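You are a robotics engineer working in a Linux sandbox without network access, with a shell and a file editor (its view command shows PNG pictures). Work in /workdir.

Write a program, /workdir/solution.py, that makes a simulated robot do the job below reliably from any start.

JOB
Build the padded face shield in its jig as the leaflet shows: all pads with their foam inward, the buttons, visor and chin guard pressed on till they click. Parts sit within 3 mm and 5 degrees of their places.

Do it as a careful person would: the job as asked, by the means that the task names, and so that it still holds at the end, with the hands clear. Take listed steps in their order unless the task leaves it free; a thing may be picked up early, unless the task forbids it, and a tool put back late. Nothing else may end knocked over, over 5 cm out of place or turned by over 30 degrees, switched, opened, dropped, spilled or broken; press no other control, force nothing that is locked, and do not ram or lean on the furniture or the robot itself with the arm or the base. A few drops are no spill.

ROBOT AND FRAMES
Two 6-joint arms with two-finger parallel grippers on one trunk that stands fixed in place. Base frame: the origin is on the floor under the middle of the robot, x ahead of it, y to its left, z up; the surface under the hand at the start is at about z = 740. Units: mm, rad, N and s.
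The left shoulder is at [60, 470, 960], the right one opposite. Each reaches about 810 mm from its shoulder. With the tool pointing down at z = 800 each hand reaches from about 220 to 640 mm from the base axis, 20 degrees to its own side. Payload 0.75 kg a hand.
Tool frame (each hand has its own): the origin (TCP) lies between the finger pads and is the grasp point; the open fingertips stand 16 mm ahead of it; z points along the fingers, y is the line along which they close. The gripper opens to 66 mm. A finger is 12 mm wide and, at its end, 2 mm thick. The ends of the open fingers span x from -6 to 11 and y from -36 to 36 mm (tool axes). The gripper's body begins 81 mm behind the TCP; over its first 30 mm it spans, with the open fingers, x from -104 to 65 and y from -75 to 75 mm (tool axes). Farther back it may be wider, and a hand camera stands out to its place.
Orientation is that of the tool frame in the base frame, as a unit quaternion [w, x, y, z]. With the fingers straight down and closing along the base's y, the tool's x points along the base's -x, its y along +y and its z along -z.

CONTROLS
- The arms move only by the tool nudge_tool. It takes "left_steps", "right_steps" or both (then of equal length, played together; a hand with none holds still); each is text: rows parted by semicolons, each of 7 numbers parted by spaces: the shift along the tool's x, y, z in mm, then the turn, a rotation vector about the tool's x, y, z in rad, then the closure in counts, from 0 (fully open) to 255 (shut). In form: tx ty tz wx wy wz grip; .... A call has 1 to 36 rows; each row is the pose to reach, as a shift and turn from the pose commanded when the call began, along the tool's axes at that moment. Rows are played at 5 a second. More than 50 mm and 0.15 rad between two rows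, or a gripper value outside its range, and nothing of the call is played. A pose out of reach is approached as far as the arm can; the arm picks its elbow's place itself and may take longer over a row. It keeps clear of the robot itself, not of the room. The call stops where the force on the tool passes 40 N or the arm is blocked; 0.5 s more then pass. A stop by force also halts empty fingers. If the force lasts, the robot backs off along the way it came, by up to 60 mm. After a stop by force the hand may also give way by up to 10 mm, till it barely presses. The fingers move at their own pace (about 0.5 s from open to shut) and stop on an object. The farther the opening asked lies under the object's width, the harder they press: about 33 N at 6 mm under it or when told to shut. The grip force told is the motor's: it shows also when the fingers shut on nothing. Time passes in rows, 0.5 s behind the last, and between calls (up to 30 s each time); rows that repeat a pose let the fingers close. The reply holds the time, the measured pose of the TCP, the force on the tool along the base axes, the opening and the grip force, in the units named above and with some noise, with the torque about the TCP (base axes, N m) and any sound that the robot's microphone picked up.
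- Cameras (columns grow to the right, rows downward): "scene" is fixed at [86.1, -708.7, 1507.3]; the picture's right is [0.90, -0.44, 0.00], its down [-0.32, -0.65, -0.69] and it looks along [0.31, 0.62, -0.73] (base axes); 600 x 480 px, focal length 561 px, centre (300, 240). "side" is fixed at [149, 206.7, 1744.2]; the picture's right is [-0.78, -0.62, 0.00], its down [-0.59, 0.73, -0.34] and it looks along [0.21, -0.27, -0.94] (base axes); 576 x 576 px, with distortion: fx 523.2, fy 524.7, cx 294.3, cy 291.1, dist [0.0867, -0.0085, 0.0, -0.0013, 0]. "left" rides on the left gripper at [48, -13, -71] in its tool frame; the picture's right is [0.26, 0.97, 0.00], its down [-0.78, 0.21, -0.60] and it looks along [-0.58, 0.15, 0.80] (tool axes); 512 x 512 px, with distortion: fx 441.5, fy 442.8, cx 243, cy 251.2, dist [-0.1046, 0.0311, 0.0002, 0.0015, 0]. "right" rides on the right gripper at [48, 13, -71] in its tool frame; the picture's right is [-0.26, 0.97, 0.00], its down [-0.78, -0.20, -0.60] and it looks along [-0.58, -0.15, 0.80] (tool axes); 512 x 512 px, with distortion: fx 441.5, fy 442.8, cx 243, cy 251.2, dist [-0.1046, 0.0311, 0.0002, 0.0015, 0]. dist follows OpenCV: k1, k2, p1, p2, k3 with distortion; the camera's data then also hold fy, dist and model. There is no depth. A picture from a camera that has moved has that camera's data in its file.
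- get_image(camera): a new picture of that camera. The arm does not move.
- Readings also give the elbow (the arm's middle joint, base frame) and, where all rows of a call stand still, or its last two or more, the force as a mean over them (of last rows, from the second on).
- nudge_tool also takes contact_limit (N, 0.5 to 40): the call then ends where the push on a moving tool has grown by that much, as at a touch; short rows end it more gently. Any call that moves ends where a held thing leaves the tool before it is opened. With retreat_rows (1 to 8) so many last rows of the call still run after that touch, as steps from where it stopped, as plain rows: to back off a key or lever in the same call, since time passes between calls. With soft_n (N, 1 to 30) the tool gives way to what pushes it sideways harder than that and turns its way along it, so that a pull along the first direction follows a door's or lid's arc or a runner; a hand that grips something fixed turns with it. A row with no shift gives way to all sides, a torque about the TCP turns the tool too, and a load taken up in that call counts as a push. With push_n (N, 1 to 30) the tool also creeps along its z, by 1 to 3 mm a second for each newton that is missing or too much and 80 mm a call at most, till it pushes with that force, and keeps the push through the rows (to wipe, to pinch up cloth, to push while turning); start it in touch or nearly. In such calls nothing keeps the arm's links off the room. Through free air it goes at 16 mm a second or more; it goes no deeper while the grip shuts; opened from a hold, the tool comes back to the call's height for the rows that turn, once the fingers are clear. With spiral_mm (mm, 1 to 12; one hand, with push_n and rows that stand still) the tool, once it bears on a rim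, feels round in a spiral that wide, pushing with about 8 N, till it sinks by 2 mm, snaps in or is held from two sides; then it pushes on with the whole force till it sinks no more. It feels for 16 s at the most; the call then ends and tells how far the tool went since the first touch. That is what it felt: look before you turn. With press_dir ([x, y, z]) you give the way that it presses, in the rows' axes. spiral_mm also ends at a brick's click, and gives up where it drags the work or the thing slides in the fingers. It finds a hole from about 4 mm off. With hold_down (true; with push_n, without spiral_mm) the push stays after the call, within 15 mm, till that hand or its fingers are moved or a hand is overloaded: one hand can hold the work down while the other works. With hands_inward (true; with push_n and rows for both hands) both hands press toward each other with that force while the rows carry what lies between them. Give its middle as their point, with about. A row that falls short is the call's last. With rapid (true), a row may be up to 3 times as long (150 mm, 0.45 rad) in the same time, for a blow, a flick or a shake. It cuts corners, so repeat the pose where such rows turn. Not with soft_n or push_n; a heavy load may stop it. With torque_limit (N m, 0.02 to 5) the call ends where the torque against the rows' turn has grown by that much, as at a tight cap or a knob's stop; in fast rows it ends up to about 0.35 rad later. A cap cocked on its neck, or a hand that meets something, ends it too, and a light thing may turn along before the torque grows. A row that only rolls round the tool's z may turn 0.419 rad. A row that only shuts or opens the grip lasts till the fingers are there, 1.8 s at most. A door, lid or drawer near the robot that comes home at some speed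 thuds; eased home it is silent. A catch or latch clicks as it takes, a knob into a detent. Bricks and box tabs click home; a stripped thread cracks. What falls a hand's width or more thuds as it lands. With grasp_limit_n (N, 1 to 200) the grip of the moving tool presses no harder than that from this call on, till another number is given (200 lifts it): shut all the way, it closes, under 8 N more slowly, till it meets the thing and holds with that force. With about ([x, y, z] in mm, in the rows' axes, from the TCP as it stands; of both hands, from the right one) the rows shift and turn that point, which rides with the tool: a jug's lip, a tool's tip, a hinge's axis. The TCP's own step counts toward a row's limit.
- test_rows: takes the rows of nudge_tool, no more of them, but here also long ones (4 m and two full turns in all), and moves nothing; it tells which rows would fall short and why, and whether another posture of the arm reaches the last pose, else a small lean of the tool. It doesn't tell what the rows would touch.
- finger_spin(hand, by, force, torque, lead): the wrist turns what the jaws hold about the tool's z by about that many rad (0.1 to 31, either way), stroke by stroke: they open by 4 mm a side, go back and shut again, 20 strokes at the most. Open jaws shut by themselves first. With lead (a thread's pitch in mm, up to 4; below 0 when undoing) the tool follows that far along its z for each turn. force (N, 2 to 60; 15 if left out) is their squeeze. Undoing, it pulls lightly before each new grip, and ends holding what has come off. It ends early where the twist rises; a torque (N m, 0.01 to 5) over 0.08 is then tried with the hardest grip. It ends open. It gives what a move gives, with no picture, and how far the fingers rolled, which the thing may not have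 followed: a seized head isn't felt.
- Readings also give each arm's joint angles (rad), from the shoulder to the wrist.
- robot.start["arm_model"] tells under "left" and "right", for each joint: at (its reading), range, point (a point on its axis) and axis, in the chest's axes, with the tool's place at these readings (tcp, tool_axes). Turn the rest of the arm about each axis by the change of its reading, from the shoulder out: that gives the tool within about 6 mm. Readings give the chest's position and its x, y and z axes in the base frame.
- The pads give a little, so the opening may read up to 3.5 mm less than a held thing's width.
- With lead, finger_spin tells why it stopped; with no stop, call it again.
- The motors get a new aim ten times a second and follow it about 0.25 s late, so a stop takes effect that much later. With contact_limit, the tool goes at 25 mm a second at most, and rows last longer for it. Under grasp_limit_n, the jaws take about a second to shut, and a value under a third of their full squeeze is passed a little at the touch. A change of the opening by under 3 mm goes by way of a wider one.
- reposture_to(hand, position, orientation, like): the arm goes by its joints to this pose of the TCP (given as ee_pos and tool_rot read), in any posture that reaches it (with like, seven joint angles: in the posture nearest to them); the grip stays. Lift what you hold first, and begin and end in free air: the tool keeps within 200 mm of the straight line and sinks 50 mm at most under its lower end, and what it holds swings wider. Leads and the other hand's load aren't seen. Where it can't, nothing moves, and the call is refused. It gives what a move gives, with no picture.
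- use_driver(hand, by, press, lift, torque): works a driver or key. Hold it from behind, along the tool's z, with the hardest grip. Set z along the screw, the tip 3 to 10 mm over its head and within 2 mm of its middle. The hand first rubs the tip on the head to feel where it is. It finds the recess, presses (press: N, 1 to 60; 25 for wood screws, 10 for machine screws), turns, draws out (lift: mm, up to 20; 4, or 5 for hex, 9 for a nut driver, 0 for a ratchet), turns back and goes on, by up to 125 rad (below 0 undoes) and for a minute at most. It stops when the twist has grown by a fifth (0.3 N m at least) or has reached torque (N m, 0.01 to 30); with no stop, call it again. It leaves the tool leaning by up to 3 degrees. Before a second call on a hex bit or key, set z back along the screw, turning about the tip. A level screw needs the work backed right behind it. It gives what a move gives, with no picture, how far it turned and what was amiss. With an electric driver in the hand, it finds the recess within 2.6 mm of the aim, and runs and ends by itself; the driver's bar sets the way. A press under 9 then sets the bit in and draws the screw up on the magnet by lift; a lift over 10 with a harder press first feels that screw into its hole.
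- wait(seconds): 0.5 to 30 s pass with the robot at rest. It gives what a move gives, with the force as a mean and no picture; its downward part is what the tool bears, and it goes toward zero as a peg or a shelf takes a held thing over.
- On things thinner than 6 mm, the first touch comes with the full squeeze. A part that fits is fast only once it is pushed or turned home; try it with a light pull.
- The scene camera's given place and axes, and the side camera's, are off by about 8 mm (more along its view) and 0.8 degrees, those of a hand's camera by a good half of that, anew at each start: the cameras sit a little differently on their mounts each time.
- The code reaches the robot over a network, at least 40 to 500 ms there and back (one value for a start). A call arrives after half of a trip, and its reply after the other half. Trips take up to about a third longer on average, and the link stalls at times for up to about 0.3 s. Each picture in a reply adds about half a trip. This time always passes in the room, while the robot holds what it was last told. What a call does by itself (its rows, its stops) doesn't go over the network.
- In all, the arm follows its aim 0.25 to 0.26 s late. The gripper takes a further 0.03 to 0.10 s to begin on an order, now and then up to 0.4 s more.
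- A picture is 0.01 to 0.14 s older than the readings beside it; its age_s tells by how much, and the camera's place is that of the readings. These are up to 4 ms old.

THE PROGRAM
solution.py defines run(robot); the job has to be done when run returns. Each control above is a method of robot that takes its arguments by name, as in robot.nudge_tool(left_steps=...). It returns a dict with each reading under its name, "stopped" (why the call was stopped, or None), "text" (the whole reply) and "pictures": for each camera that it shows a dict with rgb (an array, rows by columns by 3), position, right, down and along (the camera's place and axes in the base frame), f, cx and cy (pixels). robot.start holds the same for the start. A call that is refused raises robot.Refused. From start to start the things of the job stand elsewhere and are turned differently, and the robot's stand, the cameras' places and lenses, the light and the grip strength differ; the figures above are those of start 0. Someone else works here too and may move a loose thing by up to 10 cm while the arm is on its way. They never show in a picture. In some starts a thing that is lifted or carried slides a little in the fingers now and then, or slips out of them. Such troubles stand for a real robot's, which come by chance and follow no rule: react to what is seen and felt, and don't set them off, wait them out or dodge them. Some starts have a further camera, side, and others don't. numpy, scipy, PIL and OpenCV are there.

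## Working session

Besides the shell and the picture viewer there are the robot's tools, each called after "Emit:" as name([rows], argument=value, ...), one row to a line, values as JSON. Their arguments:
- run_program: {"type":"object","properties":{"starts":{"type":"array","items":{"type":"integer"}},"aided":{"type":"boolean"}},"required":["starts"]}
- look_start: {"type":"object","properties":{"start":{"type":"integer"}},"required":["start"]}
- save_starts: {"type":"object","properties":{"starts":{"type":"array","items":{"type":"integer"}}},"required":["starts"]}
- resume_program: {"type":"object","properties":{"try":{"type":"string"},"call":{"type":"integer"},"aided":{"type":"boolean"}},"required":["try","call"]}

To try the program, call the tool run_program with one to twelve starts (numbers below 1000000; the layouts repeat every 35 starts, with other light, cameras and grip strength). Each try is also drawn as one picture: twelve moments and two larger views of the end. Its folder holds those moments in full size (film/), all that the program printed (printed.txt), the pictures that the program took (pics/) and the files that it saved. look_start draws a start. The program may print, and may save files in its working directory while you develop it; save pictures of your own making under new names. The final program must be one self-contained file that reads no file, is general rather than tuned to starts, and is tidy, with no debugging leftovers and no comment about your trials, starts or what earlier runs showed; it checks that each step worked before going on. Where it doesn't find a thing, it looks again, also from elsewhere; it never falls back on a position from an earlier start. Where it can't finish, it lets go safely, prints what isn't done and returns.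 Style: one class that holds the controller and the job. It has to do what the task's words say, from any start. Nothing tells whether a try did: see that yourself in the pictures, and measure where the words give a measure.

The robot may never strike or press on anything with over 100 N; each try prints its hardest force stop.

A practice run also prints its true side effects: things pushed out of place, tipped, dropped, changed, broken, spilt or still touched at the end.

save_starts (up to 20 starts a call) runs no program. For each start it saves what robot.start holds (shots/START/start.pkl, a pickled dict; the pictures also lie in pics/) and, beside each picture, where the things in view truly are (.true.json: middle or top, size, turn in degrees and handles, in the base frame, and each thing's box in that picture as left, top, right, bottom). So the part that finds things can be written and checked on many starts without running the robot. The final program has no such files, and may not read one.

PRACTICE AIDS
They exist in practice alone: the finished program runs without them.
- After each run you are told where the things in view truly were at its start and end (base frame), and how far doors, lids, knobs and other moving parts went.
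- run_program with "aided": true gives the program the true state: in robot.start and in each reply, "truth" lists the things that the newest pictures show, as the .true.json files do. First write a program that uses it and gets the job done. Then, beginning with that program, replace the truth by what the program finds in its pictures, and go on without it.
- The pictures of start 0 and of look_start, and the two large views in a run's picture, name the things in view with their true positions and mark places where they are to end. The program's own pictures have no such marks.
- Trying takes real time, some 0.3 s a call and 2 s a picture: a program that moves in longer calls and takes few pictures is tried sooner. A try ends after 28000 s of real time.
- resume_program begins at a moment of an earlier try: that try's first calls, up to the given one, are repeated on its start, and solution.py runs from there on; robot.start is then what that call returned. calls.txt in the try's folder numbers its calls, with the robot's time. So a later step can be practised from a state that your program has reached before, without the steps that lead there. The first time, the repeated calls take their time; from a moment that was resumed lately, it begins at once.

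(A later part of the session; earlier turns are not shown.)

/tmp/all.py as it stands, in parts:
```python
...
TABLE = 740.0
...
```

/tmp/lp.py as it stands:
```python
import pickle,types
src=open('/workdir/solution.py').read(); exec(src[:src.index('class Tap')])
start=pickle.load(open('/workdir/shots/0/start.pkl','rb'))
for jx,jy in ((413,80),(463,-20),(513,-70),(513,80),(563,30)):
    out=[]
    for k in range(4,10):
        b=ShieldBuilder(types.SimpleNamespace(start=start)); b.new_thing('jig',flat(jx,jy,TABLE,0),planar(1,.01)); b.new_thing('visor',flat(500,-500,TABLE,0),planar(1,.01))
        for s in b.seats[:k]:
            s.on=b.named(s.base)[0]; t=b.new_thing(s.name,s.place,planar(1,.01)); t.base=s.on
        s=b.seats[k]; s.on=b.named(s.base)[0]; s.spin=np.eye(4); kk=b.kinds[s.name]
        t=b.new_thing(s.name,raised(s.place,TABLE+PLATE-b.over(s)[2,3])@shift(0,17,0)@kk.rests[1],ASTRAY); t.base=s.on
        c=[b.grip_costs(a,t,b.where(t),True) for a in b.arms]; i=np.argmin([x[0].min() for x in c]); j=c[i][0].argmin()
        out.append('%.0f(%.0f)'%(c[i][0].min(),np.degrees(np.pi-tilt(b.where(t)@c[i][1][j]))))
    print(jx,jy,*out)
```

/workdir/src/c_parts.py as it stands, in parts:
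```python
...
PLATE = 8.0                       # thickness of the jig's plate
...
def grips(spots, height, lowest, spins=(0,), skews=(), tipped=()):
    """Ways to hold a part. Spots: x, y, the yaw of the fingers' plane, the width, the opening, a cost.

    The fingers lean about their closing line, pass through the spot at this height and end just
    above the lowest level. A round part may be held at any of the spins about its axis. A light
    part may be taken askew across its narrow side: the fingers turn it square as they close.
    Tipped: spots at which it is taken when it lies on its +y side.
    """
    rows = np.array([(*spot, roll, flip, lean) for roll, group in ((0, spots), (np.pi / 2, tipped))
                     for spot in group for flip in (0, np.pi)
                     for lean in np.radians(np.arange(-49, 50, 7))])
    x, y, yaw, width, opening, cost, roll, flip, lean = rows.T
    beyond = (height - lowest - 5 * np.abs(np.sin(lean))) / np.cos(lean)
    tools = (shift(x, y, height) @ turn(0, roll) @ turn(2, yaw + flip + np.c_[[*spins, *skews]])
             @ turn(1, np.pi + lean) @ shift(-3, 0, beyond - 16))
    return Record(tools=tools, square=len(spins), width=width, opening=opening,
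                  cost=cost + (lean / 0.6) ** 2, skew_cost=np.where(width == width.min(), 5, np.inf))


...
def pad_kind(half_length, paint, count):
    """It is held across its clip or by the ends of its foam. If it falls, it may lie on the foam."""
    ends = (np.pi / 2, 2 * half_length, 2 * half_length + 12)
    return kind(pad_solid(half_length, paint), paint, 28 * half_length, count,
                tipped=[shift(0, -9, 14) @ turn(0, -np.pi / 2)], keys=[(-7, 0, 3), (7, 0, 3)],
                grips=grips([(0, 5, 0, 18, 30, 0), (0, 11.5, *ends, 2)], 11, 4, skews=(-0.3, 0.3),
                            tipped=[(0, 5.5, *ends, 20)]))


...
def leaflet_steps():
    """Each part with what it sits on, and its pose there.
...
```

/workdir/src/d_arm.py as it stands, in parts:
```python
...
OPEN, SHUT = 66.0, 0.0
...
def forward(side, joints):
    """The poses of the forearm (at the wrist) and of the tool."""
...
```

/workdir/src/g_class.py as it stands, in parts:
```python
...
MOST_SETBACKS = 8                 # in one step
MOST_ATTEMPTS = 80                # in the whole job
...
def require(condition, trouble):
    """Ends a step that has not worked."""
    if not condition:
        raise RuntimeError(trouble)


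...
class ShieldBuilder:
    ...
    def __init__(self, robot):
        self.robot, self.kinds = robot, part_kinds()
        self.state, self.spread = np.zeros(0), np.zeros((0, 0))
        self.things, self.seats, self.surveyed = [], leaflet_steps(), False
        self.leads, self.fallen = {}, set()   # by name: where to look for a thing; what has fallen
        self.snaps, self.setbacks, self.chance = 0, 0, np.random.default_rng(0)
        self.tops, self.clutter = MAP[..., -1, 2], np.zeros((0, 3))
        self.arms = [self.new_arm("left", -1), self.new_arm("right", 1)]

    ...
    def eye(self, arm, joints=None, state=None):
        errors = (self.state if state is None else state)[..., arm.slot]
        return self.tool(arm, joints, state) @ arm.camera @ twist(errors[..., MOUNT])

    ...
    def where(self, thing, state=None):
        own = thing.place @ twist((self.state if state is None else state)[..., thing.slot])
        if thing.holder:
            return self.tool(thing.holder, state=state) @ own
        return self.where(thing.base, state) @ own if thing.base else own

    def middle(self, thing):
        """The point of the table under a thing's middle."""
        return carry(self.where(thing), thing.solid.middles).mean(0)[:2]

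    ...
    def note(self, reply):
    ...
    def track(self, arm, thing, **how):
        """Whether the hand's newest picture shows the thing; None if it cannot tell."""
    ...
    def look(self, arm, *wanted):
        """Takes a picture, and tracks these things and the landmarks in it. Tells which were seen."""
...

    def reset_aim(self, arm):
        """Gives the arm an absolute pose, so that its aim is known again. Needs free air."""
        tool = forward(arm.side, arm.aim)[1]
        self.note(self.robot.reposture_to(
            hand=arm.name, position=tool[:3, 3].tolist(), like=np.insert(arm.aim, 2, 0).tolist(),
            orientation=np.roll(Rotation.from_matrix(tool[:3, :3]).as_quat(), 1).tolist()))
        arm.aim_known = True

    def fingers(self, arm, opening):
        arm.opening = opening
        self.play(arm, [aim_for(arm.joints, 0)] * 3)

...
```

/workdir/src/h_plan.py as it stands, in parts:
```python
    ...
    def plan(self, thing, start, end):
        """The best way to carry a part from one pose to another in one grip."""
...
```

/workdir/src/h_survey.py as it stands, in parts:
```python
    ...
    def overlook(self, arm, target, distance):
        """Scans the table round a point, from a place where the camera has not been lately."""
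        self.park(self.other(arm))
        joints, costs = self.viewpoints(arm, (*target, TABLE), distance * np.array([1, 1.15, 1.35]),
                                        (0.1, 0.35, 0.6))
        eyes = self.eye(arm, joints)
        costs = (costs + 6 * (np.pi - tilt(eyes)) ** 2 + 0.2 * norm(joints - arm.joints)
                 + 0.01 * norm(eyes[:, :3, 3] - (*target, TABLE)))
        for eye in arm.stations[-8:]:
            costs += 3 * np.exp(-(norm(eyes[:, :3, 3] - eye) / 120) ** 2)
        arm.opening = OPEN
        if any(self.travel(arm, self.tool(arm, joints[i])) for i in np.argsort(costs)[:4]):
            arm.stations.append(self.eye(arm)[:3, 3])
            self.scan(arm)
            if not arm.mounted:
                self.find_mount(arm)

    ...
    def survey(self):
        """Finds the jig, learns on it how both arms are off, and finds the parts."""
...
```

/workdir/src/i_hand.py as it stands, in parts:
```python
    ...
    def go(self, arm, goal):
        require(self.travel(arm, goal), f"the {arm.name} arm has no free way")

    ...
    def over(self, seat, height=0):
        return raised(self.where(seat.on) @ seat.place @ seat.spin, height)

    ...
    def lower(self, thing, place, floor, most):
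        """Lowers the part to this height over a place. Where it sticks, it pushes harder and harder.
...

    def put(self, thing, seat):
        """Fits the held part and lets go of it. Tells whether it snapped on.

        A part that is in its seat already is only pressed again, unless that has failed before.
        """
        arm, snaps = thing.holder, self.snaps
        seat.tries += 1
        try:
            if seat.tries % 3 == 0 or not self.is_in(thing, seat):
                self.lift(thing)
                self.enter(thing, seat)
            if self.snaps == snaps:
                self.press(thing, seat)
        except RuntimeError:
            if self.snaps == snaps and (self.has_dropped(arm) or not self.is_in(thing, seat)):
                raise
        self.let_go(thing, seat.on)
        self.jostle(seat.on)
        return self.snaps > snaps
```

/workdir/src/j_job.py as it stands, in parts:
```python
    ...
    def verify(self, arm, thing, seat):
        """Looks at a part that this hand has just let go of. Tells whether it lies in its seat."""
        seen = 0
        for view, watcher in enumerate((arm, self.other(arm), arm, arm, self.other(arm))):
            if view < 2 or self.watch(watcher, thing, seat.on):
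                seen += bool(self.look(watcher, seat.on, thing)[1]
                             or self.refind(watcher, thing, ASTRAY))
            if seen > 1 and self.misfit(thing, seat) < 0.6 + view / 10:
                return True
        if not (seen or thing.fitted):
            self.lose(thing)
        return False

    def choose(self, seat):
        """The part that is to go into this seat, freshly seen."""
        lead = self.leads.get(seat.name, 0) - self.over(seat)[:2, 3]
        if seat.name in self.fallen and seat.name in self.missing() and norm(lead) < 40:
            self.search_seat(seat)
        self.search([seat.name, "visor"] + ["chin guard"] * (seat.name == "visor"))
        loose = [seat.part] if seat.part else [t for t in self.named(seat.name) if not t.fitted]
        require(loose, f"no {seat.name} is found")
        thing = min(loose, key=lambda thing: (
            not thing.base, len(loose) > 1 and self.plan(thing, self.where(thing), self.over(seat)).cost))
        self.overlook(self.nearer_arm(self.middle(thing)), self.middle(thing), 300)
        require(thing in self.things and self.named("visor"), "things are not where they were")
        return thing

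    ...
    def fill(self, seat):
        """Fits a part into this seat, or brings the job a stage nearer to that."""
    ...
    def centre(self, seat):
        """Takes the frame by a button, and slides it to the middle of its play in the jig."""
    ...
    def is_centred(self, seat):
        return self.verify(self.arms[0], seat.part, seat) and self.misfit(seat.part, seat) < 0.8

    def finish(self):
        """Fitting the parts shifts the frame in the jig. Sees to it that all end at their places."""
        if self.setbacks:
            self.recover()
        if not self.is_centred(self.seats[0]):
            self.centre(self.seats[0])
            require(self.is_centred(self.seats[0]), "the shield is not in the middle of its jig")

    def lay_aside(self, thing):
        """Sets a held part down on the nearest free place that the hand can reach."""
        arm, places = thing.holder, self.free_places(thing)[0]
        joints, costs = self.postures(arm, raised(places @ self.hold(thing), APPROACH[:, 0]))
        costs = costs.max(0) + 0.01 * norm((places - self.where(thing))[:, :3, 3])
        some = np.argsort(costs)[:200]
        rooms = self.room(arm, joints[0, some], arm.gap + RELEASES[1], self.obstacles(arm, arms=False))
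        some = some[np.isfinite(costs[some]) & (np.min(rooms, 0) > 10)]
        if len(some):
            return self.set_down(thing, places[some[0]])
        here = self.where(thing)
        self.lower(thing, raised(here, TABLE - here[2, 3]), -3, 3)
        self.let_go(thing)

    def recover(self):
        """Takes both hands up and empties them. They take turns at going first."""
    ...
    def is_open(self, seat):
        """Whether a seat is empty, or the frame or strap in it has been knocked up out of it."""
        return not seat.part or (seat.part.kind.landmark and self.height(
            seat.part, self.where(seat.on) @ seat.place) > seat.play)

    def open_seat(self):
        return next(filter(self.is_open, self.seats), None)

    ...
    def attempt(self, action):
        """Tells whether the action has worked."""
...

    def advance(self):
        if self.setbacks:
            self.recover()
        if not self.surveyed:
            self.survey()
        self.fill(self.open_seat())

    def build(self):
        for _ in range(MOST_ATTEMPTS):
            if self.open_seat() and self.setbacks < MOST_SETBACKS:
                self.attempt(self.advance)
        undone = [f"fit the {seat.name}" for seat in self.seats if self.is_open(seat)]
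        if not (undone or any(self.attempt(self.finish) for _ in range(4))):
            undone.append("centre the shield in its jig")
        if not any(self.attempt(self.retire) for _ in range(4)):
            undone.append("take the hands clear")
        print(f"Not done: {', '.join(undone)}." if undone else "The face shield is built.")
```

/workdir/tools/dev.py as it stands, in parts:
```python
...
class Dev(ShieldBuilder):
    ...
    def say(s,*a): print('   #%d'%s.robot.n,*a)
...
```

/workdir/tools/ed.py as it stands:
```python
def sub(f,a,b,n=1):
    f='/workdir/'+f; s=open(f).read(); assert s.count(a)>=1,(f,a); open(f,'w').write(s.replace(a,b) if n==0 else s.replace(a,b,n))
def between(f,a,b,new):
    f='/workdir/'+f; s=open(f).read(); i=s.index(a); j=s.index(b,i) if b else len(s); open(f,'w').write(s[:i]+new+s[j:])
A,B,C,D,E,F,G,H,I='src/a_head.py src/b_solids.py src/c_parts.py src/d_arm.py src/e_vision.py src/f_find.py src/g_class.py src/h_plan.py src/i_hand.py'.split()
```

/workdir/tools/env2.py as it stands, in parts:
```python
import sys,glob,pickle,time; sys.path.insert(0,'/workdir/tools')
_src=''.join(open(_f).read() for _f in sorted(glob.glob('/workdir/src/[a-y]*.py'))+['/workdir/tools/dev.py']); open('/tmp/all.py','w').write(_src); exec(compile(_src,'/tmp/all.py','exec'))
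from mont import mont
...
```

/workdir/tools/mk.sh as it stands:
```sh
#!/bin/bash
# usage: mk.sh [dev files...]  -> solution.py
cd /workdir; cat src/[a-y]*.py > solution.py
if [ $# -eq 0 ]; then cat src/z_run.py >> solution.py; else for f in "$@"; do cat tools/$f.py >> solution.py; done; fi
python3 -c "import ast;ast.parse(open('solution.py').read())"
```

```bash
cd /workdir; cat > /tmp/e2.py <<'E'
exec(open('/workdir/tools/ed.py').read())
S='src/h_survey.py'; J='src/j_job.py'; C='src/c_parts.py'; F='src/f_find.py'; G='src/g_class.py'; I='src/i_hand.py'
sub(C,"tipped=[(0, 5.5, *ends, 20)]))","tipped=[(0, 5.5, *ends, 20), (0, -4.3, np.pi / 2, 13.6, 24, 36)]))")
sub(C,"np.where(width == width.min(), 5, np.inf)","np.where(width == width[0], 5, np.inf)")
sub(C,"part may be taken askew across its narrow side: the fingers turn it square as they close.","part may be taken askew at its first spot: the fingers turn it square as they close.")
between(G,'    def reset_aim(','    def fingers(','''    def reset_aim(self, arm):
        """Gives the arm an absolute pose: stops and many relative moves lose its aim. Needs free air."""
        tool = forward(arm.side, arm.aim)[1]
        with contextlib.suppress(self.robot.Refused):
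            self.note(self.robot.reposture_to(
                hand=arm.name, position=tool[:3, 3].tolist(), like=np.insert(arm.aim, 2, 0).tolist(),
                orientation=np.roll(Rotation.from_matrix(tool[:3, :3]).as_quat(), 1).tolist()))
            arm.aim_known = True

''')
sub(S,'''            arm.stations.append(self.eye(arm)[:3, 3])
''','''            arm.stations.append(self.eye(arm)[:3, 3])
            self.reset_aim(arm)
''')
sub(I,'''            arm.opening = OPEN
            self.go(arm, goal)
''','''            arm.opening = OPEN
            self.go(arm, goal)
            self.reset_aim(arm)
''')
sub(I,'''[0], 3)

    def put(''','''[0], 3)
        if seat.rubs:
            self.lower(thing, self.over(seat), 3.5, 3)

    def put(''')
sub(J,"        if not (seen or thing.fitted):\n","        if seen < 2 and not thing.fitted:\n")
sub(J,'''        thing = min(loose, key=lambda thing: (
            not thing.base, len(loose) > 1 and self.plan(thing, self.where(thing), self.over(seat)).cost))''','''        loose = [t for t in loose if self.where(t)[2, 3] > TABLE + PLATE / 2] or loose
        thing = min(loose, key=lambda t: self.plan(t, self.where(t), self.over(seat)).cost)''')
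sub(J,'''        """The part that is to go into this seat, freshly seen."""''','''        """The part that is to go into this seat, freshly seen. One that lies in the jig comes first."""''')
between(J,'    def finish(','    def lay_aside(','''    def inspect(self):
        """Looks the pads over, which only their weight holds. One that is off has to be fitted anew."""
        unseen = [seat for seat in self.seats if seat.rubs]
        for arm in self.arms:
            self.overlook(arm, self.middle(self.seats[0].part), 260)
            unseen = [seat for seat in unseen if not self.track(arm, seat.part)]
        for seat in unseen:
            thing, seat.part, thing.fitted = seat.part, None, False
            if self.verify(self.arms[1], thing, seat):
                seat.part, thing.fitted = thing, True

    def finish(self):
        """Fitting the parts shifts the frame in the jig. Sees to it that all end at their places."""
        if not self.is_centred(self.seats[0]):
            self.centre(self.seats[0])
            require(self.is_centred(self.seats[0]), "the shield is not in the middle of its jig")
        self.finished = True

''')
between(J,'    def advance(','        if not any(self.attempt(self.retire)','''    def advance(self):
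        if self.setbacks:
            self.recover()
        if not self.surveyed:
            self.survey()
        if not self.open_seat() or self.open_seat().name == "visor":
            self.inspect()
        if self.open_seat():
            self.fill(self.open_seat())
        else:
            self.finish()

    def build(self):
        for _ in range(MOST_ATTEMPTS):
            if not self.finished and self.setbacks < MOST_SETBACKS:
                self.attempt(self.advance)
        undone = [f"fit the {seat.name}" for seat in self.seats if self.is_open(seat)]
        if not (undone or self.finished):
            undone.append("centre the shield in its jig")
''')
sub(G,"self.things, self.seats, self.surveyed = [], leaflet_steps(), False","self.things, self.seats, self.surveyed, self.finished = [], leaflet_steps(), False, False")
E
python3 /tmp/e2.py; tools/mk.sh dev x11; python3 /tmp/lp.py; cat /tmp/o0.txt /tmp/o10.txt /tmp/o11.txt /tmp/o4.txt | grep -v -E "FISH|cannot be taken" | cut -c1-130
```

```text
413 80 11(14) 19(7) 20(7) 11(7) 11(7) 11(7)
463 -20 11(35) 21(35) 21(35) 11(0) 11(14) 11(7)
513 -70 11(28) 21(35) inf(90) 11(7) 12(28) 11(7)
513 80 11(28) inf(90) 21(35) 11(7) 11(7) 12(28)
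563 30 inf(90) inf(90) 24(42) 12(14) 13(28) 26(49)
#311 DROP wide pad from (519.2 32.7 777.0 | -0.4 -0.4 yaw 133.7) {'centre': [494.0, 13.0, 757.0], yaw: -46.0, 'tilt': 90, 
Setback: dropped on purpose.
#313 new wide pad (55.0 51.0 2.1 | 0.0 -0.0 yaw 135.0)
#322 search_seat wide pad False
#330 new wide pad (492.1 6.6 762.8 | -87.8 2.2 yaw -44.8)
#332 ===== wide pad right cost 1.6 w 18.0 lean 7 cant 0 [ 529. -225.]
#361 ===== wide pad right cost 5.5 w 36.0 lean 28 cant 0 [ 491. -279.]
Setback: the wide pad is held amiss.
#425 ===== wide pad right cost 6.1 w 36.0 lean 28 cant 0 [309.  22.]
Setback: the wide pad is not home.
#492 ===== wide pad right cost 9.3 w 36.0 lean 35 cant 0 [519.  31.]
#526 ===== wide pad right cost 2.6 w 18.0 lean 14 cant 0 [ 606. -377.]
#547 DROP wide pad from (516.8 -71.4 773.6 | -0.9 1.9 yaw 44.4) {'centre': [497.0, -61.0, 757.0], yaw: -129.0, 'tilt': 90, 
Setback: dropped on purpose.
#549 new wide pad (55.0 -51.0 2.1 | 0.0 -0.0 yaw 45.0)
#559 search_seat wide pad False
#563 new wide pad (508.3 -66.7 762.8 | -89.3 -0.7 yaw 51.4)
#513 DROP wide pad from (566.9 -115.0 776.9 | -0.8 6.3 yaw 45.3) {'centre': [544.0, -109.0, 757.0], yaw: -144.0, 'tilt': 90, 
Setback: dropped on purpose.
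#515 new wide pad (55.0 -51.0 2.1 | 0.0 -0.0 yaw 45.0)
#524 search_seat wide pad False
#531 new wide pad (543.8 -95.3 761.1 | -89.8 -0.1 yaw -144.0)
#533 ===== wide pad right cost 6.3 w 36.0 lean 7 cant 10 [ 341. -473.]
#272 DROP wide pad from (517.2 70.4 772.7 | 1.2 0.2 yaw 133.1) {'centre': [506.0, 66.0, 757.0], yaw: -32.0, 'tilt': 90, 
Setback: dropped on purpose.
#274 new wide pad (55.0 51.0 2.1 | 0.0 -0.0 yaw 135.0)
#282 search_seat wide pad False
#315 new wide pad (513.6 66.7 761.6 | -88.2 1.8 yaw 149.5)
#318 ===== wide pad right cost 1.7 w 18.0 lean 7 cant 15 [ 530. -129.]
#346 ===== wide pad left cost 5.1 w 36.0 lean 14 cant 15 [281. -67.]
Setback: the wide pad does not go in.
#502 ===== wide pad left cost 6.2 w 36.0 lean 14 cant 10 [554. 168.]
Setback: the wide pad does not go in.
#664 ===== wide pad left cost 5.6 w 36.0 lean 7 cant 10 [522. 198.]
#782 ===== wide pad right cost 3.5 w 18.0 lean 14 cant 0 [ 535. -205.]
#479 DROP wide pad from (317.6 15.8 773.6 | -1.1 -0.4 yaw -89.2) {'centre': [320.0, 18.0, 749.0], yaw: 91.0, 'tilt': 0, 
Setback: dropped on purpose.
#484 new wide pad (318.1 16.1 738.5 | -0.2 -0.1 yaw -89.4)
#486 ===== wide pad left cost 1.5 w 18.0 lean 0 cant 0 [320.  16.]
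#533 ===== temple pad right cost 1.5 w 18.0 lean 0 cant 0 [369. -72.]
#559 ===== temple pad left cost 1.6 w 18.0 lean 0 cant 0 [312.  -9.]
#622 ===== temple pad right cost 1.5 w 18.0 lean 0 cant 0 [ 561. -307.]
#647 ===== temple pad left cost 3.0 w 18.0 lean 28 cant 0 [ 311. -130.]
#707 ===== visor right cost 13.8 w 1.5 lean 49 cant 0 [ 645. -122.]
#743 ===== visor right cost 6.3 w 1.5 lean 42 cant 0 [ 404. -218.]
#785 ===== chin guard right cost 1.8 w 7.7 lean 7 cant 0 [ 414. -395.]
#812 ===== chin guard left cost 3.9 w 7.7 lean 35 cant 0 [ 371. -159.]
#838 DROP chin guard from (615.0 73.7 924.5 | 0.1 0.5 yaw -1.5) {'centre': [600.0, 78.0, 912.0], yaw: -91.0, 'tilt': 0, 
Setback: dropped on purpose.
#840 new chin guard (0.0 0.0 152.0 | 0.0 -0.0 yaw 0.0)
#849 search_seat chin guard True
#853 ===== chin guard left cost 3.8 w 7.7 lean 35 cant 0 [607.  74.]
#879 ===== button left cost 1.5 w 17.0 lean 0 cant 0 [448. 150.]
```

```bash
cd /workdir; cat > /tmp/e3.py <<'E'
exec(open('/workdir/tools/ed.py').read())
J='src/j_job.py'
sub(J,'''            unseen = [seat for seat in unseen if not self.track(arm, seat.part)]
''','''            seen = self.look(arm, *(seat.part for seat in unseen))
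            unseen = [seat for seat, there in zip(unseen, seen) if not there]
''')
s=open('tools/dev.py').read()
s+='''    def inspect(s):
        s.say('INSPECT'); n=s.np; super().inspect(); s.say('inspected, pics',s.np-n,'open',s.open_seat() and s.open_seat().name)
'''
open('tools/dev.py','w').write(s)
E
python3 /tmp/e3.py; tools/mk.sh dev drop2 x11
```

```text
(no output)
```

Emit:
run_program(starts=[0,8,10,11], aided=true)

```text
start 0: the program ran to its end; ended at 2323 s after 1671 calls; force stops 0; side effects: none; picture: runs/044_start0/film.png
truly, at the start (base frame, mm): shield frame middle [347.0, 224.0, 753.0], turned 171.0 degrees; back strap middle [558.0, 225.0, 747.0], turned 48.0 degrees; wide pad middle [600.0, -379.0, 749.0], turned -42.0 degrees; wide pad middle [440.0, -192.0, 749.0], turned -50.0 degrees; wide pad middle [526.0, -223.0, 749.0], turned 158.0 degrees; wide pad middle [310.0, -257.0, 749.0], turned 95.0 degrees; temple pad middle [581.0, -224.0, 749.0], turned 86.0 degrees; temple pad middle [270.0, -197.0, 749.0], turned -156.0 degrees; strap button middle [286.0, -359.0, 746.0], turned 140.0 degrees; strap button middle [291.0, -102.0, 746.0], turned -160.0 degrees; shield visor middle [431.0, -449.0, 820.0], turned 166.0 degrees; chin guard middle [377.0, -275.0, 747.0], turned 90.0 degrees
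truly, at the end (base frame, mm): shield frame middle [475.0, -20.0, 761.0], turned -89.0 degrees; back strap middle [376.0, -20.0, 763.0], turned -89.0 degrees; wide pad middle [600.0, -379.0, 749.0], turned -42.0 degrees; wide pad middle [512.0, 28.0, 759.0], turned -44.0 degrees; wide pad middle [485.0, -193.0, 749.0], turned 150.0 degrees; wide pad middle [532.0, -20.0, 759.0], turned -89.0 degrees; temple pad middle [581.0, -224.0, 749.0], turned 86.0 degrees; temple pad middle [270.0, -197.0, 749.0], turned -156.0 degrees; strap button middle [393.0, -92.0, 775.0], turned 180.0 degrees; strap button middle [392.0, 52.0, 775.0], turned 134.0 degrees; shield visor middle [431.0, -449.0, 820.0], turned 166.0 degrees; chin guard middle [377.0, -275.0, 747.0], turned 90.0 degrees; clip packet middle [410.0, -580.0, 751.0], turned -95.0 degrees; ear saver bundle middle [320.0, -630.0, 750.0], turned -86.0 degrees; elastic roll middle [410.0, -680.0, 750.0], turned -90.0 degrees; pad packet middle [510.0, -640.0, 751.0], turned -95.0 degrees
calls 1671 pics 305 cpu 523 setbacks 14 stuck 49 Not done: fit the wide pad, fit the wide pad, fit the temple pad, fit the temple pad, fit the visor, fit the chin guard.

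start 8: the program ran to its end; ended at 3280 s after 1742 calls; force stops 0; side effects: none; picture: runs/044_start8/film.png
truly, at the start (base frame, mm): shield frame middle [345.0, 297.0, 753.0], turned 72.0 degrees; back strap middle [715.0, 352.0, 747.0], turned -35.0 degrees; wide pad middle [454.0, -440.0, 749.0], turned -84.0 degrees; wide pad middle [515.0, -239.0, 749.0], turned 118.0 degrees; wide pad middle [378.0, -358.0, 749.0], turned 87.0 degrees; wide pad middle [329.0, -309.0, 749.0], turned 173.0 degrees; temple pad middle [313.0, -423.0, 749.0], turned 144.0 degrees; temple pad middle [582.0, -358.0, 749.0], turned 35.0 degrees; strap button middle [252.0, -136.0, 746.0], turned -155.0 degrees; strap button middle [504.0, 198.0, 746.0], turned -172.0 degrees; shield visor middle [626.0, -196.0, 820.0], turned 90.0 degrees; chin guard middle [346.0, -206.0, 747.0], turned -75.0 degrees; clip packet middle [410.0, -530.0, 751.0], turned -95.0 degrees
truly, at the end (base frame, mm): shield frame middle [475.0, 30.0, 761.0], turned -90.0 degrees; back strap middle [376.0, 29.0, 763.0], turned -90.0 degrees; wide pad middle [512.0, -17.0, 759.0], turned -135.0 degrees; wide pad middle [531.0, 30.0, 759.0], turned -90.0 degrees; wide pad middle [511.0, 78.0, 759.0], turned -45.0 degrees; wide pad middle [359.0, 30.0, 763.0], turned 90.0 degrees; temple pad middle [463.0, 97.0, 759.0], turned 0.0 degrees; temple pad middle [465.0, -37.0, 759.0], turned -180.0 degrees; strap button middle [392.0, -42.0, 775.0], turned 2.0 degrees; strap button middle [392.0, 102.0, 775.0], turned 179.0 degrees; shield visor middle [718.0, -355.0, 772.0], turned -48.0 degrees; chin guard middle [346.0, -206.0, 747.0], turned -75.0 degrees; ear saver bundle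 middle [320.0, -580.0, 750.0], turned -86.0 degrees; clip packet middle [410.0, -530.0, 751.0], turned -95.0 degrees; elastic roll middle [410.0, -630.0, 750.0], turned -90.0 degrees; pad packet middle [510.0, -590.0, 751.0], turned -95.0 degrees
calls 1742 pics 442 cpu 705 setbacks 12 stuck 4 Not done: fit the visor, fit the chin guard.

start 10: the program ran to its end; ended at 1214 s after 625 calls; force stops 0; side effects: none; picture: runs/044_start10/film.png
truly, at the start (base frame, mm): shield frame middle [438.0, 259.0, 753.0], turned -90.0 degrees; back strap middle [629.0, 147.0, 747.0], turned 75.0 degrees; wide pad middle [304.0, -123.0, 749.0], turned -81.0 degrees; wide pad middle [338.0, -577.0, 749.0], turned 83.0 degrees; wide pad middle [330.0, -479.0, 749.0], turned -58.0 degrees; wide pad middle [557.0, -456.0, 749.0], turned 120.0 degrees; temple pad middle [609.0, -443.0, 749.0], turned 107.0 degrees; temple pad middle [695.0, -295.0, 749.0], turned 86.0 degrees; strap button middle [537.0, 118.0, 746.0], turned -58.0 degrees; strap button middle [436.0, 131.0, 746.0], turned 0.0 degrees; shield visor middle [580.0, -314.0, 820.0], turned -100.0 degrees; chin guard middle [408.0, -252.0, 747.0], turned -45.0 degrees; clip packet middle [460.0, -630.0, 751.0], turned -95.0 degrees; ear saver bundle middle [370.0, -680.0, 750.0], turned -86.0 degrees
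truly, at the end (base frame, mm): shield frame middle [525.0, -70.0, 761.0], turned -90.0 degrees; back strap middle [427.0, -69.0, 763.0], turned -90.0 degrees; wide pad middle [582.0, -71.0, 759.0], turned -90.0 degrees; wide pad middle [550.0, -115.0, 757.0], turned -133.0 degrees; wide pad middle [563.0, -23.0, 759.0], turned -45.0 degrees; wide pad middle [557.0, -456.0, 749.0], turned 120.0 degrees; temple pad middle [609.0, -443.0, 749.0], turned 107.0 degrees; temple pad middle [695.0, -295.0, 749.0], turned 86.0 degrees; strap button middle [443.0, 3.0, 775.0], turned -83.0 degrees; strap button middle [442.0, -141.0, 775.0], turned 73.0 degrees; shield visor middle [580.0, -314.0, 820.0], turned -100.0 degrees; chin guard middle [408.0, -252.0, 747.0], turned -45.0 degrees; ear saver bundle middle [370.0, -680.0, 750.0], turned -86.0 degrees; clip packet middle [460.0, -630.0, 751.0], turned -95.0 degrees; elastic roll middle [460.0, -730.0, 750.0], turned -90.0 degrees
calls 625 pics 136 cpu 378 setbacks 10 stuck 2 Not done: fit the wide pad, fit the wide pad, fit the temple pad, fit the temple pad, fit the visor, fit the chin guard.

start 11: the program ran to its end; ended at 744 s after 395 calls; force stops 0; side effects: none; picture: runs/044_start11/film.png
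truly, at the start (base frame, mm): shield frame middle [323.0, 331.0, 753.0], turned -52.0 degrees; back strap middle [586.0, 392.0, 747.0], turned -3.0 degrees; wide pad middle [529.0, -119.0, 749.0], turned -144.0 degrees; wide pad middle [539.0, -199.0, 749.0], turned 86.0 degrees; wide pad middle [259.0, -83.0, 749.0], turned 140.0 degrees; wide pad middle [439.0, -351.0, 749.0], turned -131.0 degrees; temple pad middle [307.0, -428.0, 749.0], turned 62.0 degrees; temple pad middle [384.0, -418.0, 749.0], turned -25.0 degrees; strap button middle [284.0, 94.0, 746.0], turned 48.0 degrees; strap button middle [552.0, 214.0, 746.0], turned 150.0 degrees; shield visor middle [654.0, -298.0, 820.0], turned 99.0 degrees; chin guard middle [407.0, -234.0, 747.0], turned 57.0 degrees
truly, at the end (base frame, mm): shield frame middle [476.0, 29.0, 761.0], turned -90.0 degrees; back strap middle [376.0, 30.0, 763.0], turned -90.0 degrees; wide pad middle [529.0, -119.0, 749.0], turned -144.0 degrees; wide pad middle [539.0, -199.0, 749.0], turned 86.0 degrees; wide pad middle [532.0, 29.0, 759.0], turned -90.0 degrees; wide pad middle [505.0, 66.0, 757.0], turned -33.0 degrees; temple pad middle [307.0, -428.0, 749.0], turned 62.0 degrees; temple pad middle [384.0, -418.0, 749.0], turned -25.0 degrees; strap button middle [394.0, 102.0, 775.0], turned 109.0 degrees; strap button middle [393.0, -42.0, 775.0], turned 152.0 degrees; shield visor middle [654.0, -298.0, 820.0], turned 99.0 degrees; chin guard middle [407.0, -234.0, 747.0], turned 57.0 degrees; clip packet middle [410.0, -530.0, 751.0], turned -95.0 degrees; ear saver bundle middle [320.0, -580.0, 750.0], turned -86.0 degrees; elastic roll middle [410.0, -630.0, 750.0], turned -90.0 degrees; pad packet middle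 [510.0, -590.0, 751.0], turned -95.0 degrees
calls 395 pics 85 cpu 277 setbacks 10 stuck 0 Not done: fit the wide pad, fit the wide pad, fit the wide pad, fit the temple pad, fit the temple pad, fit the visor, fit the chin guard.
```

```bash
cd /workdir; for s in 0 8 10 11; do grep -E "DROP|^Setback|search_seat|FISH|INSPECT|inspected| new (wide|temple|chin|visor)|forget visor|=====" runs/044_start$s/trace.txt | awk '/DROP/{f=1} f' | sed -e "s/'size'.*'yaw'/yaw/; s/'foot_top_z.*//; s/ skew.*\[/ [/; s/^ *//" | uniq -c | sed 's/^ *1 //' | cut -c1-130 > /tmp/o$s.txt; done; echo == 8; tail -32 /tmp/o8.txt; echo == 0; cat /tmp/o0.txt | head -50
```

```text
== 8
#802 ===== temple pad right cost 2.0 w 18.0 lean 7 cant 0 [ 318. -428.]
#830 ===== temple pad left cost 1.5 w 18.0 lean 0 cant 0 [280. -38.]
#901 ===== temple pad right cost 3.7 w 18.0 lean 7 cant 0 [ 588. -360.]
#948 INSPECT
#962 inspected, pics 4 open visor
#965 ===== visor right cost 3.1 w 1.5 lean 28 cant 0 [ 627. -185.]
#993 INSPECT
#1012 inspected, pics 8 open visor
#1015 ===== visor right cost 4.4 w 1.5 lean 35 cant 0 [ 581. -370.]
Setback: the right arm was stopped: stopped in row 9 (right hand): the held thing left the tool; the commanded pose is now the mea
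#1031 forget visor [ 595.81 -260.04]
#1034 INSPECT
#1053 inspected, pics 8 open visor
Setback: no visor is found.
#1131 INSPECT
#1163 inspected, pics 18 open visor
Setback: no visor is found.
#1238 INSPECT
#1260 inspected, pics 11 open visor
Setback: no visor is found.
#1343 INSPECT
#1360 inspected, pics 8 open visor
Setback: no visor is found.
#1439 INSPECT
#1449 inspected, pics 4 open visor
Setback: no visor is found.
#1529 INSPECT
#1550 inspected, pics 8 open visor
Setback: no visor is found.
#1632 INSPECT
#1660 inspected, pics 15 open visor
Setback: no visor is found.
== 0
#339 DROP wide pad from (518.2 33.7 775.6 | -0.7 -0.4 yaw 135.1) {'centre': [505.0, 19.0, 757.0], yaw: -32.0, 'tilt': 90, 
Setback: dropped on purpose.
#341 new wide pad (55.0 51.0 2.1 | 0.0 -0.0 yaw 135.0)
#351 search_seat wide pad False
#392 new wide pad (514.1 26.3 761.9 | -86.8 -3.2 yaw 146.7)
#395 FISH (514.4 26.4 761.6 | -85.1 -4.7 yaw 147.2)
Setback: the wide pad cannot be taken where it has fallen.
#400 FISH (514.3 26.2 760.5 | -86.9 -2.1 yaw 146.9)
Setback: the wide pad cannot be taken where it has fallen.
#406 FISH (514.3 26.2 760.5 | -86.9 -2.1 yaw 146.9)
Setback: the wide pad cannot be taken where it has fallen.
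#413 ===== wide pad right cost 48.1 w 13.6 lean 41 cant 0 [508.  18.]
#445 ===== wide pad left cost 2.4 w 18.0 lean 21 cant 0 [280. -69.]
Setback: the wide pad is not where it was.
#459 new wide pad (288.7 -125.9 738.8 | -0.2 -0.0 yaw 38.2)
Setback: things are not where they were.
#464 ===== wide pad left cost 9.3 w 18.0 lean 28 cant 0 [ 287. -124.]
#516 ===== wide pad right cost 1.8 w 18.0 lean 14 cant 0 [ 529. -225.]
#536 DROP wide pad from (518.5 -70.3 775.0 | -0.3 -0.0 yaw 44.9) {'centre': [498.0, -58.0, 757.0], yaw: -136.0, 'tilt': 90, 
Setback: dropped on purpose.
#538 new wide pad (55.0 -51.0 2.1 | 0.0 -0.0 yaw 45.0)
#548 search_seat wide pad False
#553 new wide pad (508.4 -64.8 762.0 | -89.5 -0.4 yaw 43.6)
#556 FISH (508.6 -64.4 761.1 | -88.4 0.1 yaw 44.1)
#556 ===== wide pad left cost 24.1 w 36.0 lean 55 cant 0 [501. -56.]
#592 new wide pad (490.3 252.9 752.6 | -88.7 -1.2 yaw 0.2)
#595 ===== wide pad left cost 25.8 w 36.0 lean 48 cant 0 [491. 263.]
#630 ===== wide pad right cost 2.3 w 18.0 lean 21 cant 0 [281. 109.]
Setback: the wide pad does not go in.
#772 ===== wide pad right cost 2.0 w 18.0 lean 21 cant 0 [ 491. -190.]
Setback: the wide pad does not go in.
#909 ===== wide pad right cost 1.8 w 18.0 lean 14 cant 0 [ 493. -190.]
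Setback: the wide pad does not go in.
#1061 ===== wide pad right cost 2.5 w 18.0 lean 7 cant 0 [ 520. -191.]
Setback: the wide pad does not go in.
#1210 ===== wide pad right cost 1.8 w 18.0 lean 14 cant 0 [ 521. -190.]
Setback: the wide pad does not go in.
#1364 ===== wide pad right cost 2.3 w 18.0 lean 21 cant 0 [ 521. -190.]
Setback: the wide pad does not go in.
#1517 ===== wide pad right cost 2.8 w 18.0 lean 28 cant 0 [ 521. -190.]
Setback: the wide pad does not go in.
```

```bash
cd /workdir; cp -r src old/src_w044; wc -l src/*; cat tools/mk.sh; cat src/j_job.py
```

```text
  100 src/a_head.py
  122 src/b_solids.py
  180 src/c_parts.py
  138 src/d_arm.py
  170 src/e_vision.py
  149 src/f_find.py
  454 src/g_class.py
  127 src/h_plan.py
  115 src/h_survey.py
  190 src/i_hand.py
  191 src/j_job.py
    4 src/z_run.py
 1940 total
#!/bin/bash
# usage: mk.sh [dev files...]  -> solution.py
cd /workdir; cat src/[a-y]*.py > solution.py
if [ $# -eq 0 ]; then cat src/z_run.py >> solution.py; else for f in "$@"; do cat tools/$f.py >> solution.py; done; fi
python3 -c "import ast;ast.parse(open('solution.py').read())"

    # ------------------------------------------------------------ the job

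    def misfit(self, thing, seat):
        """How far the part may lie from its seat, as a share of what is allowed."""
        sideways, up = np.hsplit(self.offsets(thing, self.where(seat.on) @ seat.place), [2])
        doubt = sideways_doubt(thing.kind.keys, self.relation(thing, seat.on)[1])
        return max((norm(sideways).max() + min(doubt, 1)) / 2.8, abs(up).max() / seat.play)

    def verify(self, arm, thing, seat):
        """Looks at a part that this hand has just let go of. Tells whether it lies in its seat."""
        seen = 0
        for view, watcher in enumerate((arm, self.other(arm), arm, arm, self.other(arm))):
            if view < 2 or self.watch(watcher, thing, seat.on):
                seen += bool(self.look(watcher, seat.on, thing)[1]
                             or self.refind(watcher, thing, ASTRAY))
            if seen > 1 and self.misfit(thing, seat) < 0.6 + view / 10:
                return True
        if seen < 2 and not thing.fitted:
            self.lose(thing)
        return False

    def choose(self, seat):
        """The part that is to go into this seat, freshly seen. One that lies in the jig comes first."""
        lead = self.leads.get(seat.name, 0) - self.over(seat)[:2, 3]
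        if seat.name in self.fallen and seat.name in self.missing() and norm(lead) < 40:
            self.search_seat(seat)
        self.search([seat.name, "visor"] + ["chin guard"] * (seat.name == "visor"))
        loose = [seat.part] if seat.part else [t for t in self.named(seat.name) if not t.fitted]
        require(loose, f"no {seat.name} is found")
        loose = [t for t in loose if self.where(t)[2, 3] > TABLE + PLATE / 2] or loose
        thing = min(loose, key=lambda t: self.plan(t, self.where(t), self.over(seat)).cost)
        self.overlook(self.nearer_arm(self.middle(thing)), self.middle(thing), 300)
        require(thing in self.things and self.named("visor"), "things are not where they were")
        return thing

    def shift_aside(self, thing, place):
        plan = self.plan(thing, self.where(thing), place)
        self.pick(thing, plan)
        self.lift(thing)
        thing.stopovers += 1
        self.set_down(thing, place @ plan.spin)

    def fish_out(self, thing):
        """Takes a part that has tipped over where no hand can stand it up to the bare table."""
        start, rest, (places, gaps) = self.where(thing), thing.kind.rests[-1], self.free_places(thing)
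        for place in places[np.argsort(norm((places - start)[:, :3, 3]) - 2 * gaps.clip(0, 150))[:400:7]]:
            legs = (self.plan(thing, start, place @ rest), self.plan(thing, place @ rest, place))
            if sum(leg.cost for leg in legs) < HOPELESS:
                self.shift_aside(thing, place @ rest)
                return self.lose(thing)
        raise RuntimeError(f"the {thing.name} cannot be taken where it has fallen")

    def fill(self, seat):
        """Fits a part into this seat, or brings the job a stage nearer to that."""
        seat.on, seat.spin = self.named(seat.base)[0], np.eye(4)
        thing = self.choose(seat)
        seat.spin = self.best_cant(thing, seat)
        if move := self.clearing(thing, seat):
            return self.shift_aside(*move)
        plan = self.plan(thing, self.where(thing), self.over(seat))
        if plan.cost > AWKWARD and thing.stopovers < MOST_STOPOVERS:
            cost, place = self.stopover(thing, self.over(seat))
            if cost < plan.cost:
                return self.shift_aside(thing, place)
        if plan.cost > HOPELESS and tilt(self.where(thing)) > 1:
            return self.fish_out(thing)
        require(np.isfinite(plan.cost), f"the {seat.name} cannot be reached")
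        seat.spin = seat.spin @ plan.spin
        self.pick(thing, plan)
        if self.put(thing, seat):
            self.look(self.other(plan.arm), seat.on, thing)
        else:
            require(self.verify(plan.arm, thing, seat) and not seat.snap, f"the {seat.name} is not home")
        seat.part, thing.fitted, self.setbacks = thing, True, 0

    def centre(self, seat):
        """Takes the frame by a button, and slides it to the middle of its play in the jig."""
        plans = [(self.plan(t, self.where(t), self.where(t)), t) for t in self.named("button") if t.fitted]
        plan, button = min(plans, key=lambda pair: pair[0].cost)
        require(np.isfinite(plan.cost), "no button can be reached")
        frame, arm, watcher = seat.part, plan.arm, self.other(plan.arm)
        self.pick(button, plan)
        try:
            self.watch(watcher, frame, seat.on)
            for _ in range(4):
                self.loosen(frame, KNOCK / 3)
                if not all(self.look(watcher, seat.on, frame)) or self.misfit(frame, seat) < 0.45:
                    break
                hold = inverse(self.where(frame)) @ self.tool(arm)
                self.settle(arm, self.over(seat) @ hold, carry(inverse(hold), frame.kind.keys), rounds=3)
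        finally:
            self.let_go(button, frame)
            self.loosen(frame, KNOCK / 3)

    def is_centred(self, seat):
        return self.verify(self.arms[0], seat.part, seat) and self.misfit(seat.part, seat) < 0.8

    def inspect(self):
        """Looks the pads over, which only their weight holds. One that is off has to be fitted anew."""
        unseen = [seat for seat in self.seats if seat.rubs]
        for arm in self.arms:
            self.overlook(arm, self.middle(self.seats[0].part), 260)
            seen = self.look(arm, *(seat.part for seat in unseen))
            unseen = [seat for seat, there in zip(unseen, seen) if not there]
        for seat in unseen:
            thing, seat.part, thing.fitted = seat.part, None, False
            if self.verify(self.arms[1], thing, seat):
                seat.part, thing.fitted = thing, True

    def finish(self):
        """Fitting the parts shifts the frame in the jig. Sees to it that all end at their places."""
        if not self.is_centred(self.seats[0]):
            self.centre(self.seats[0])
            require(self.is_centred(self.seats[0]), "the shield is not in the middle of its jig")
        self.finished = True

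    def lay_aside(self, thing):
        """Sets a held part down on the nearest free place that the hand can reach."""
        arm, places = thing.holder, self.free_places(thing)[0]
        joints, costs = self.postures(arm, raised(places @ self.hold(thing), APPROACH[:, 0]))
        costs = costs.max(0) + 0.01 * norm((places - self.where(thing))[:, :3, 3])
        some = np.argsort(costs)[:200]
        rooms = self.room(arm, joints[0, some], arm.gap + RELEASES[1], self.obstacles(arm, arms=False))
        some = some[np.isfinite(costs[some]) & (np.min(rooms, 0) > 10)]
        if len(some):
            return self.set_down(thing, places[some[0]])
        here = self.where(thing)
        self.lower(thing, raised(here, TABLE - here[2, 3]), -3, 3)
        self.let_go(thing)

    def recover(self):
        """Takes both hands up and empties them. They take turns at going first."""
        for arm in self.arms[::(-1) ** self.setbacks]:
            if self.has_dropped(arm):
                self.lose(arm.load)
            level = self.tool(arm)[2, 3]
            self.rise(arm, np.clip((TABLE + 70 if self.named("visor") else TABLE + 220) - level, 20, 220))
            if not arm.load:
                arm.opening = max(arm.opening, 30)
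        for arm in self.arms:
            if arm.load:
                self.park(self.other(arm))
                self.lay_aside(arm.load)

    def is_open(self, seat):
        """Whether a seat is empty, or the frame or strap in it has been knocked up out of it."""
        return not seat.part or (seat.part.kind.landmark and self.height(
            seat.part, self.where(seat.on) @ seat.place) > seat.play)

    def open_seat(self):
        return next(filter(self.is_open, self.seats), None)

    def retire(self):
        """Empties the hands and takes them clear of the work."""
        self.recover()
        for arm in self.arms:
            self.park(arm)

    def attempt(self, action):
        """Tells whether the action has worked."""
        try:
            action()
        except (RuntimeError, self.robot.Refused) as trouble:
            print(f"Setback: {trouble}.")
            self.setbacks += 1
            return False
        return True

    def advance(self):
        if self.setbacks:
            self.recover()
        if not self.surveyed:
            self.survey()
        if not self.open_seat() or self.open_seat().name == "visor":
            self.inspect()
        if self.open_seat():
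            self.fill(self.open_seat())
        else:
            self.finish()

    def build(self):
        for _ in range(MOST_ATTEMPTS):
            if not self.finished and self.setbacks < MOST_SETBACKS:
                self.attempt(self.advance)
        undone = [f"fit the {seat.name}" for seat in self.seats if self.is_open(seat)]
        if not (undone or self.finished):
            undone.append("centre the shield in its jig")
        if not any(self.attempt(self.retire) for _ in range(4)):
            undone.append("take the hands clear")
        print(f"Not done: {', '.join(undone)}." if undone else "The face shield is built.")
```

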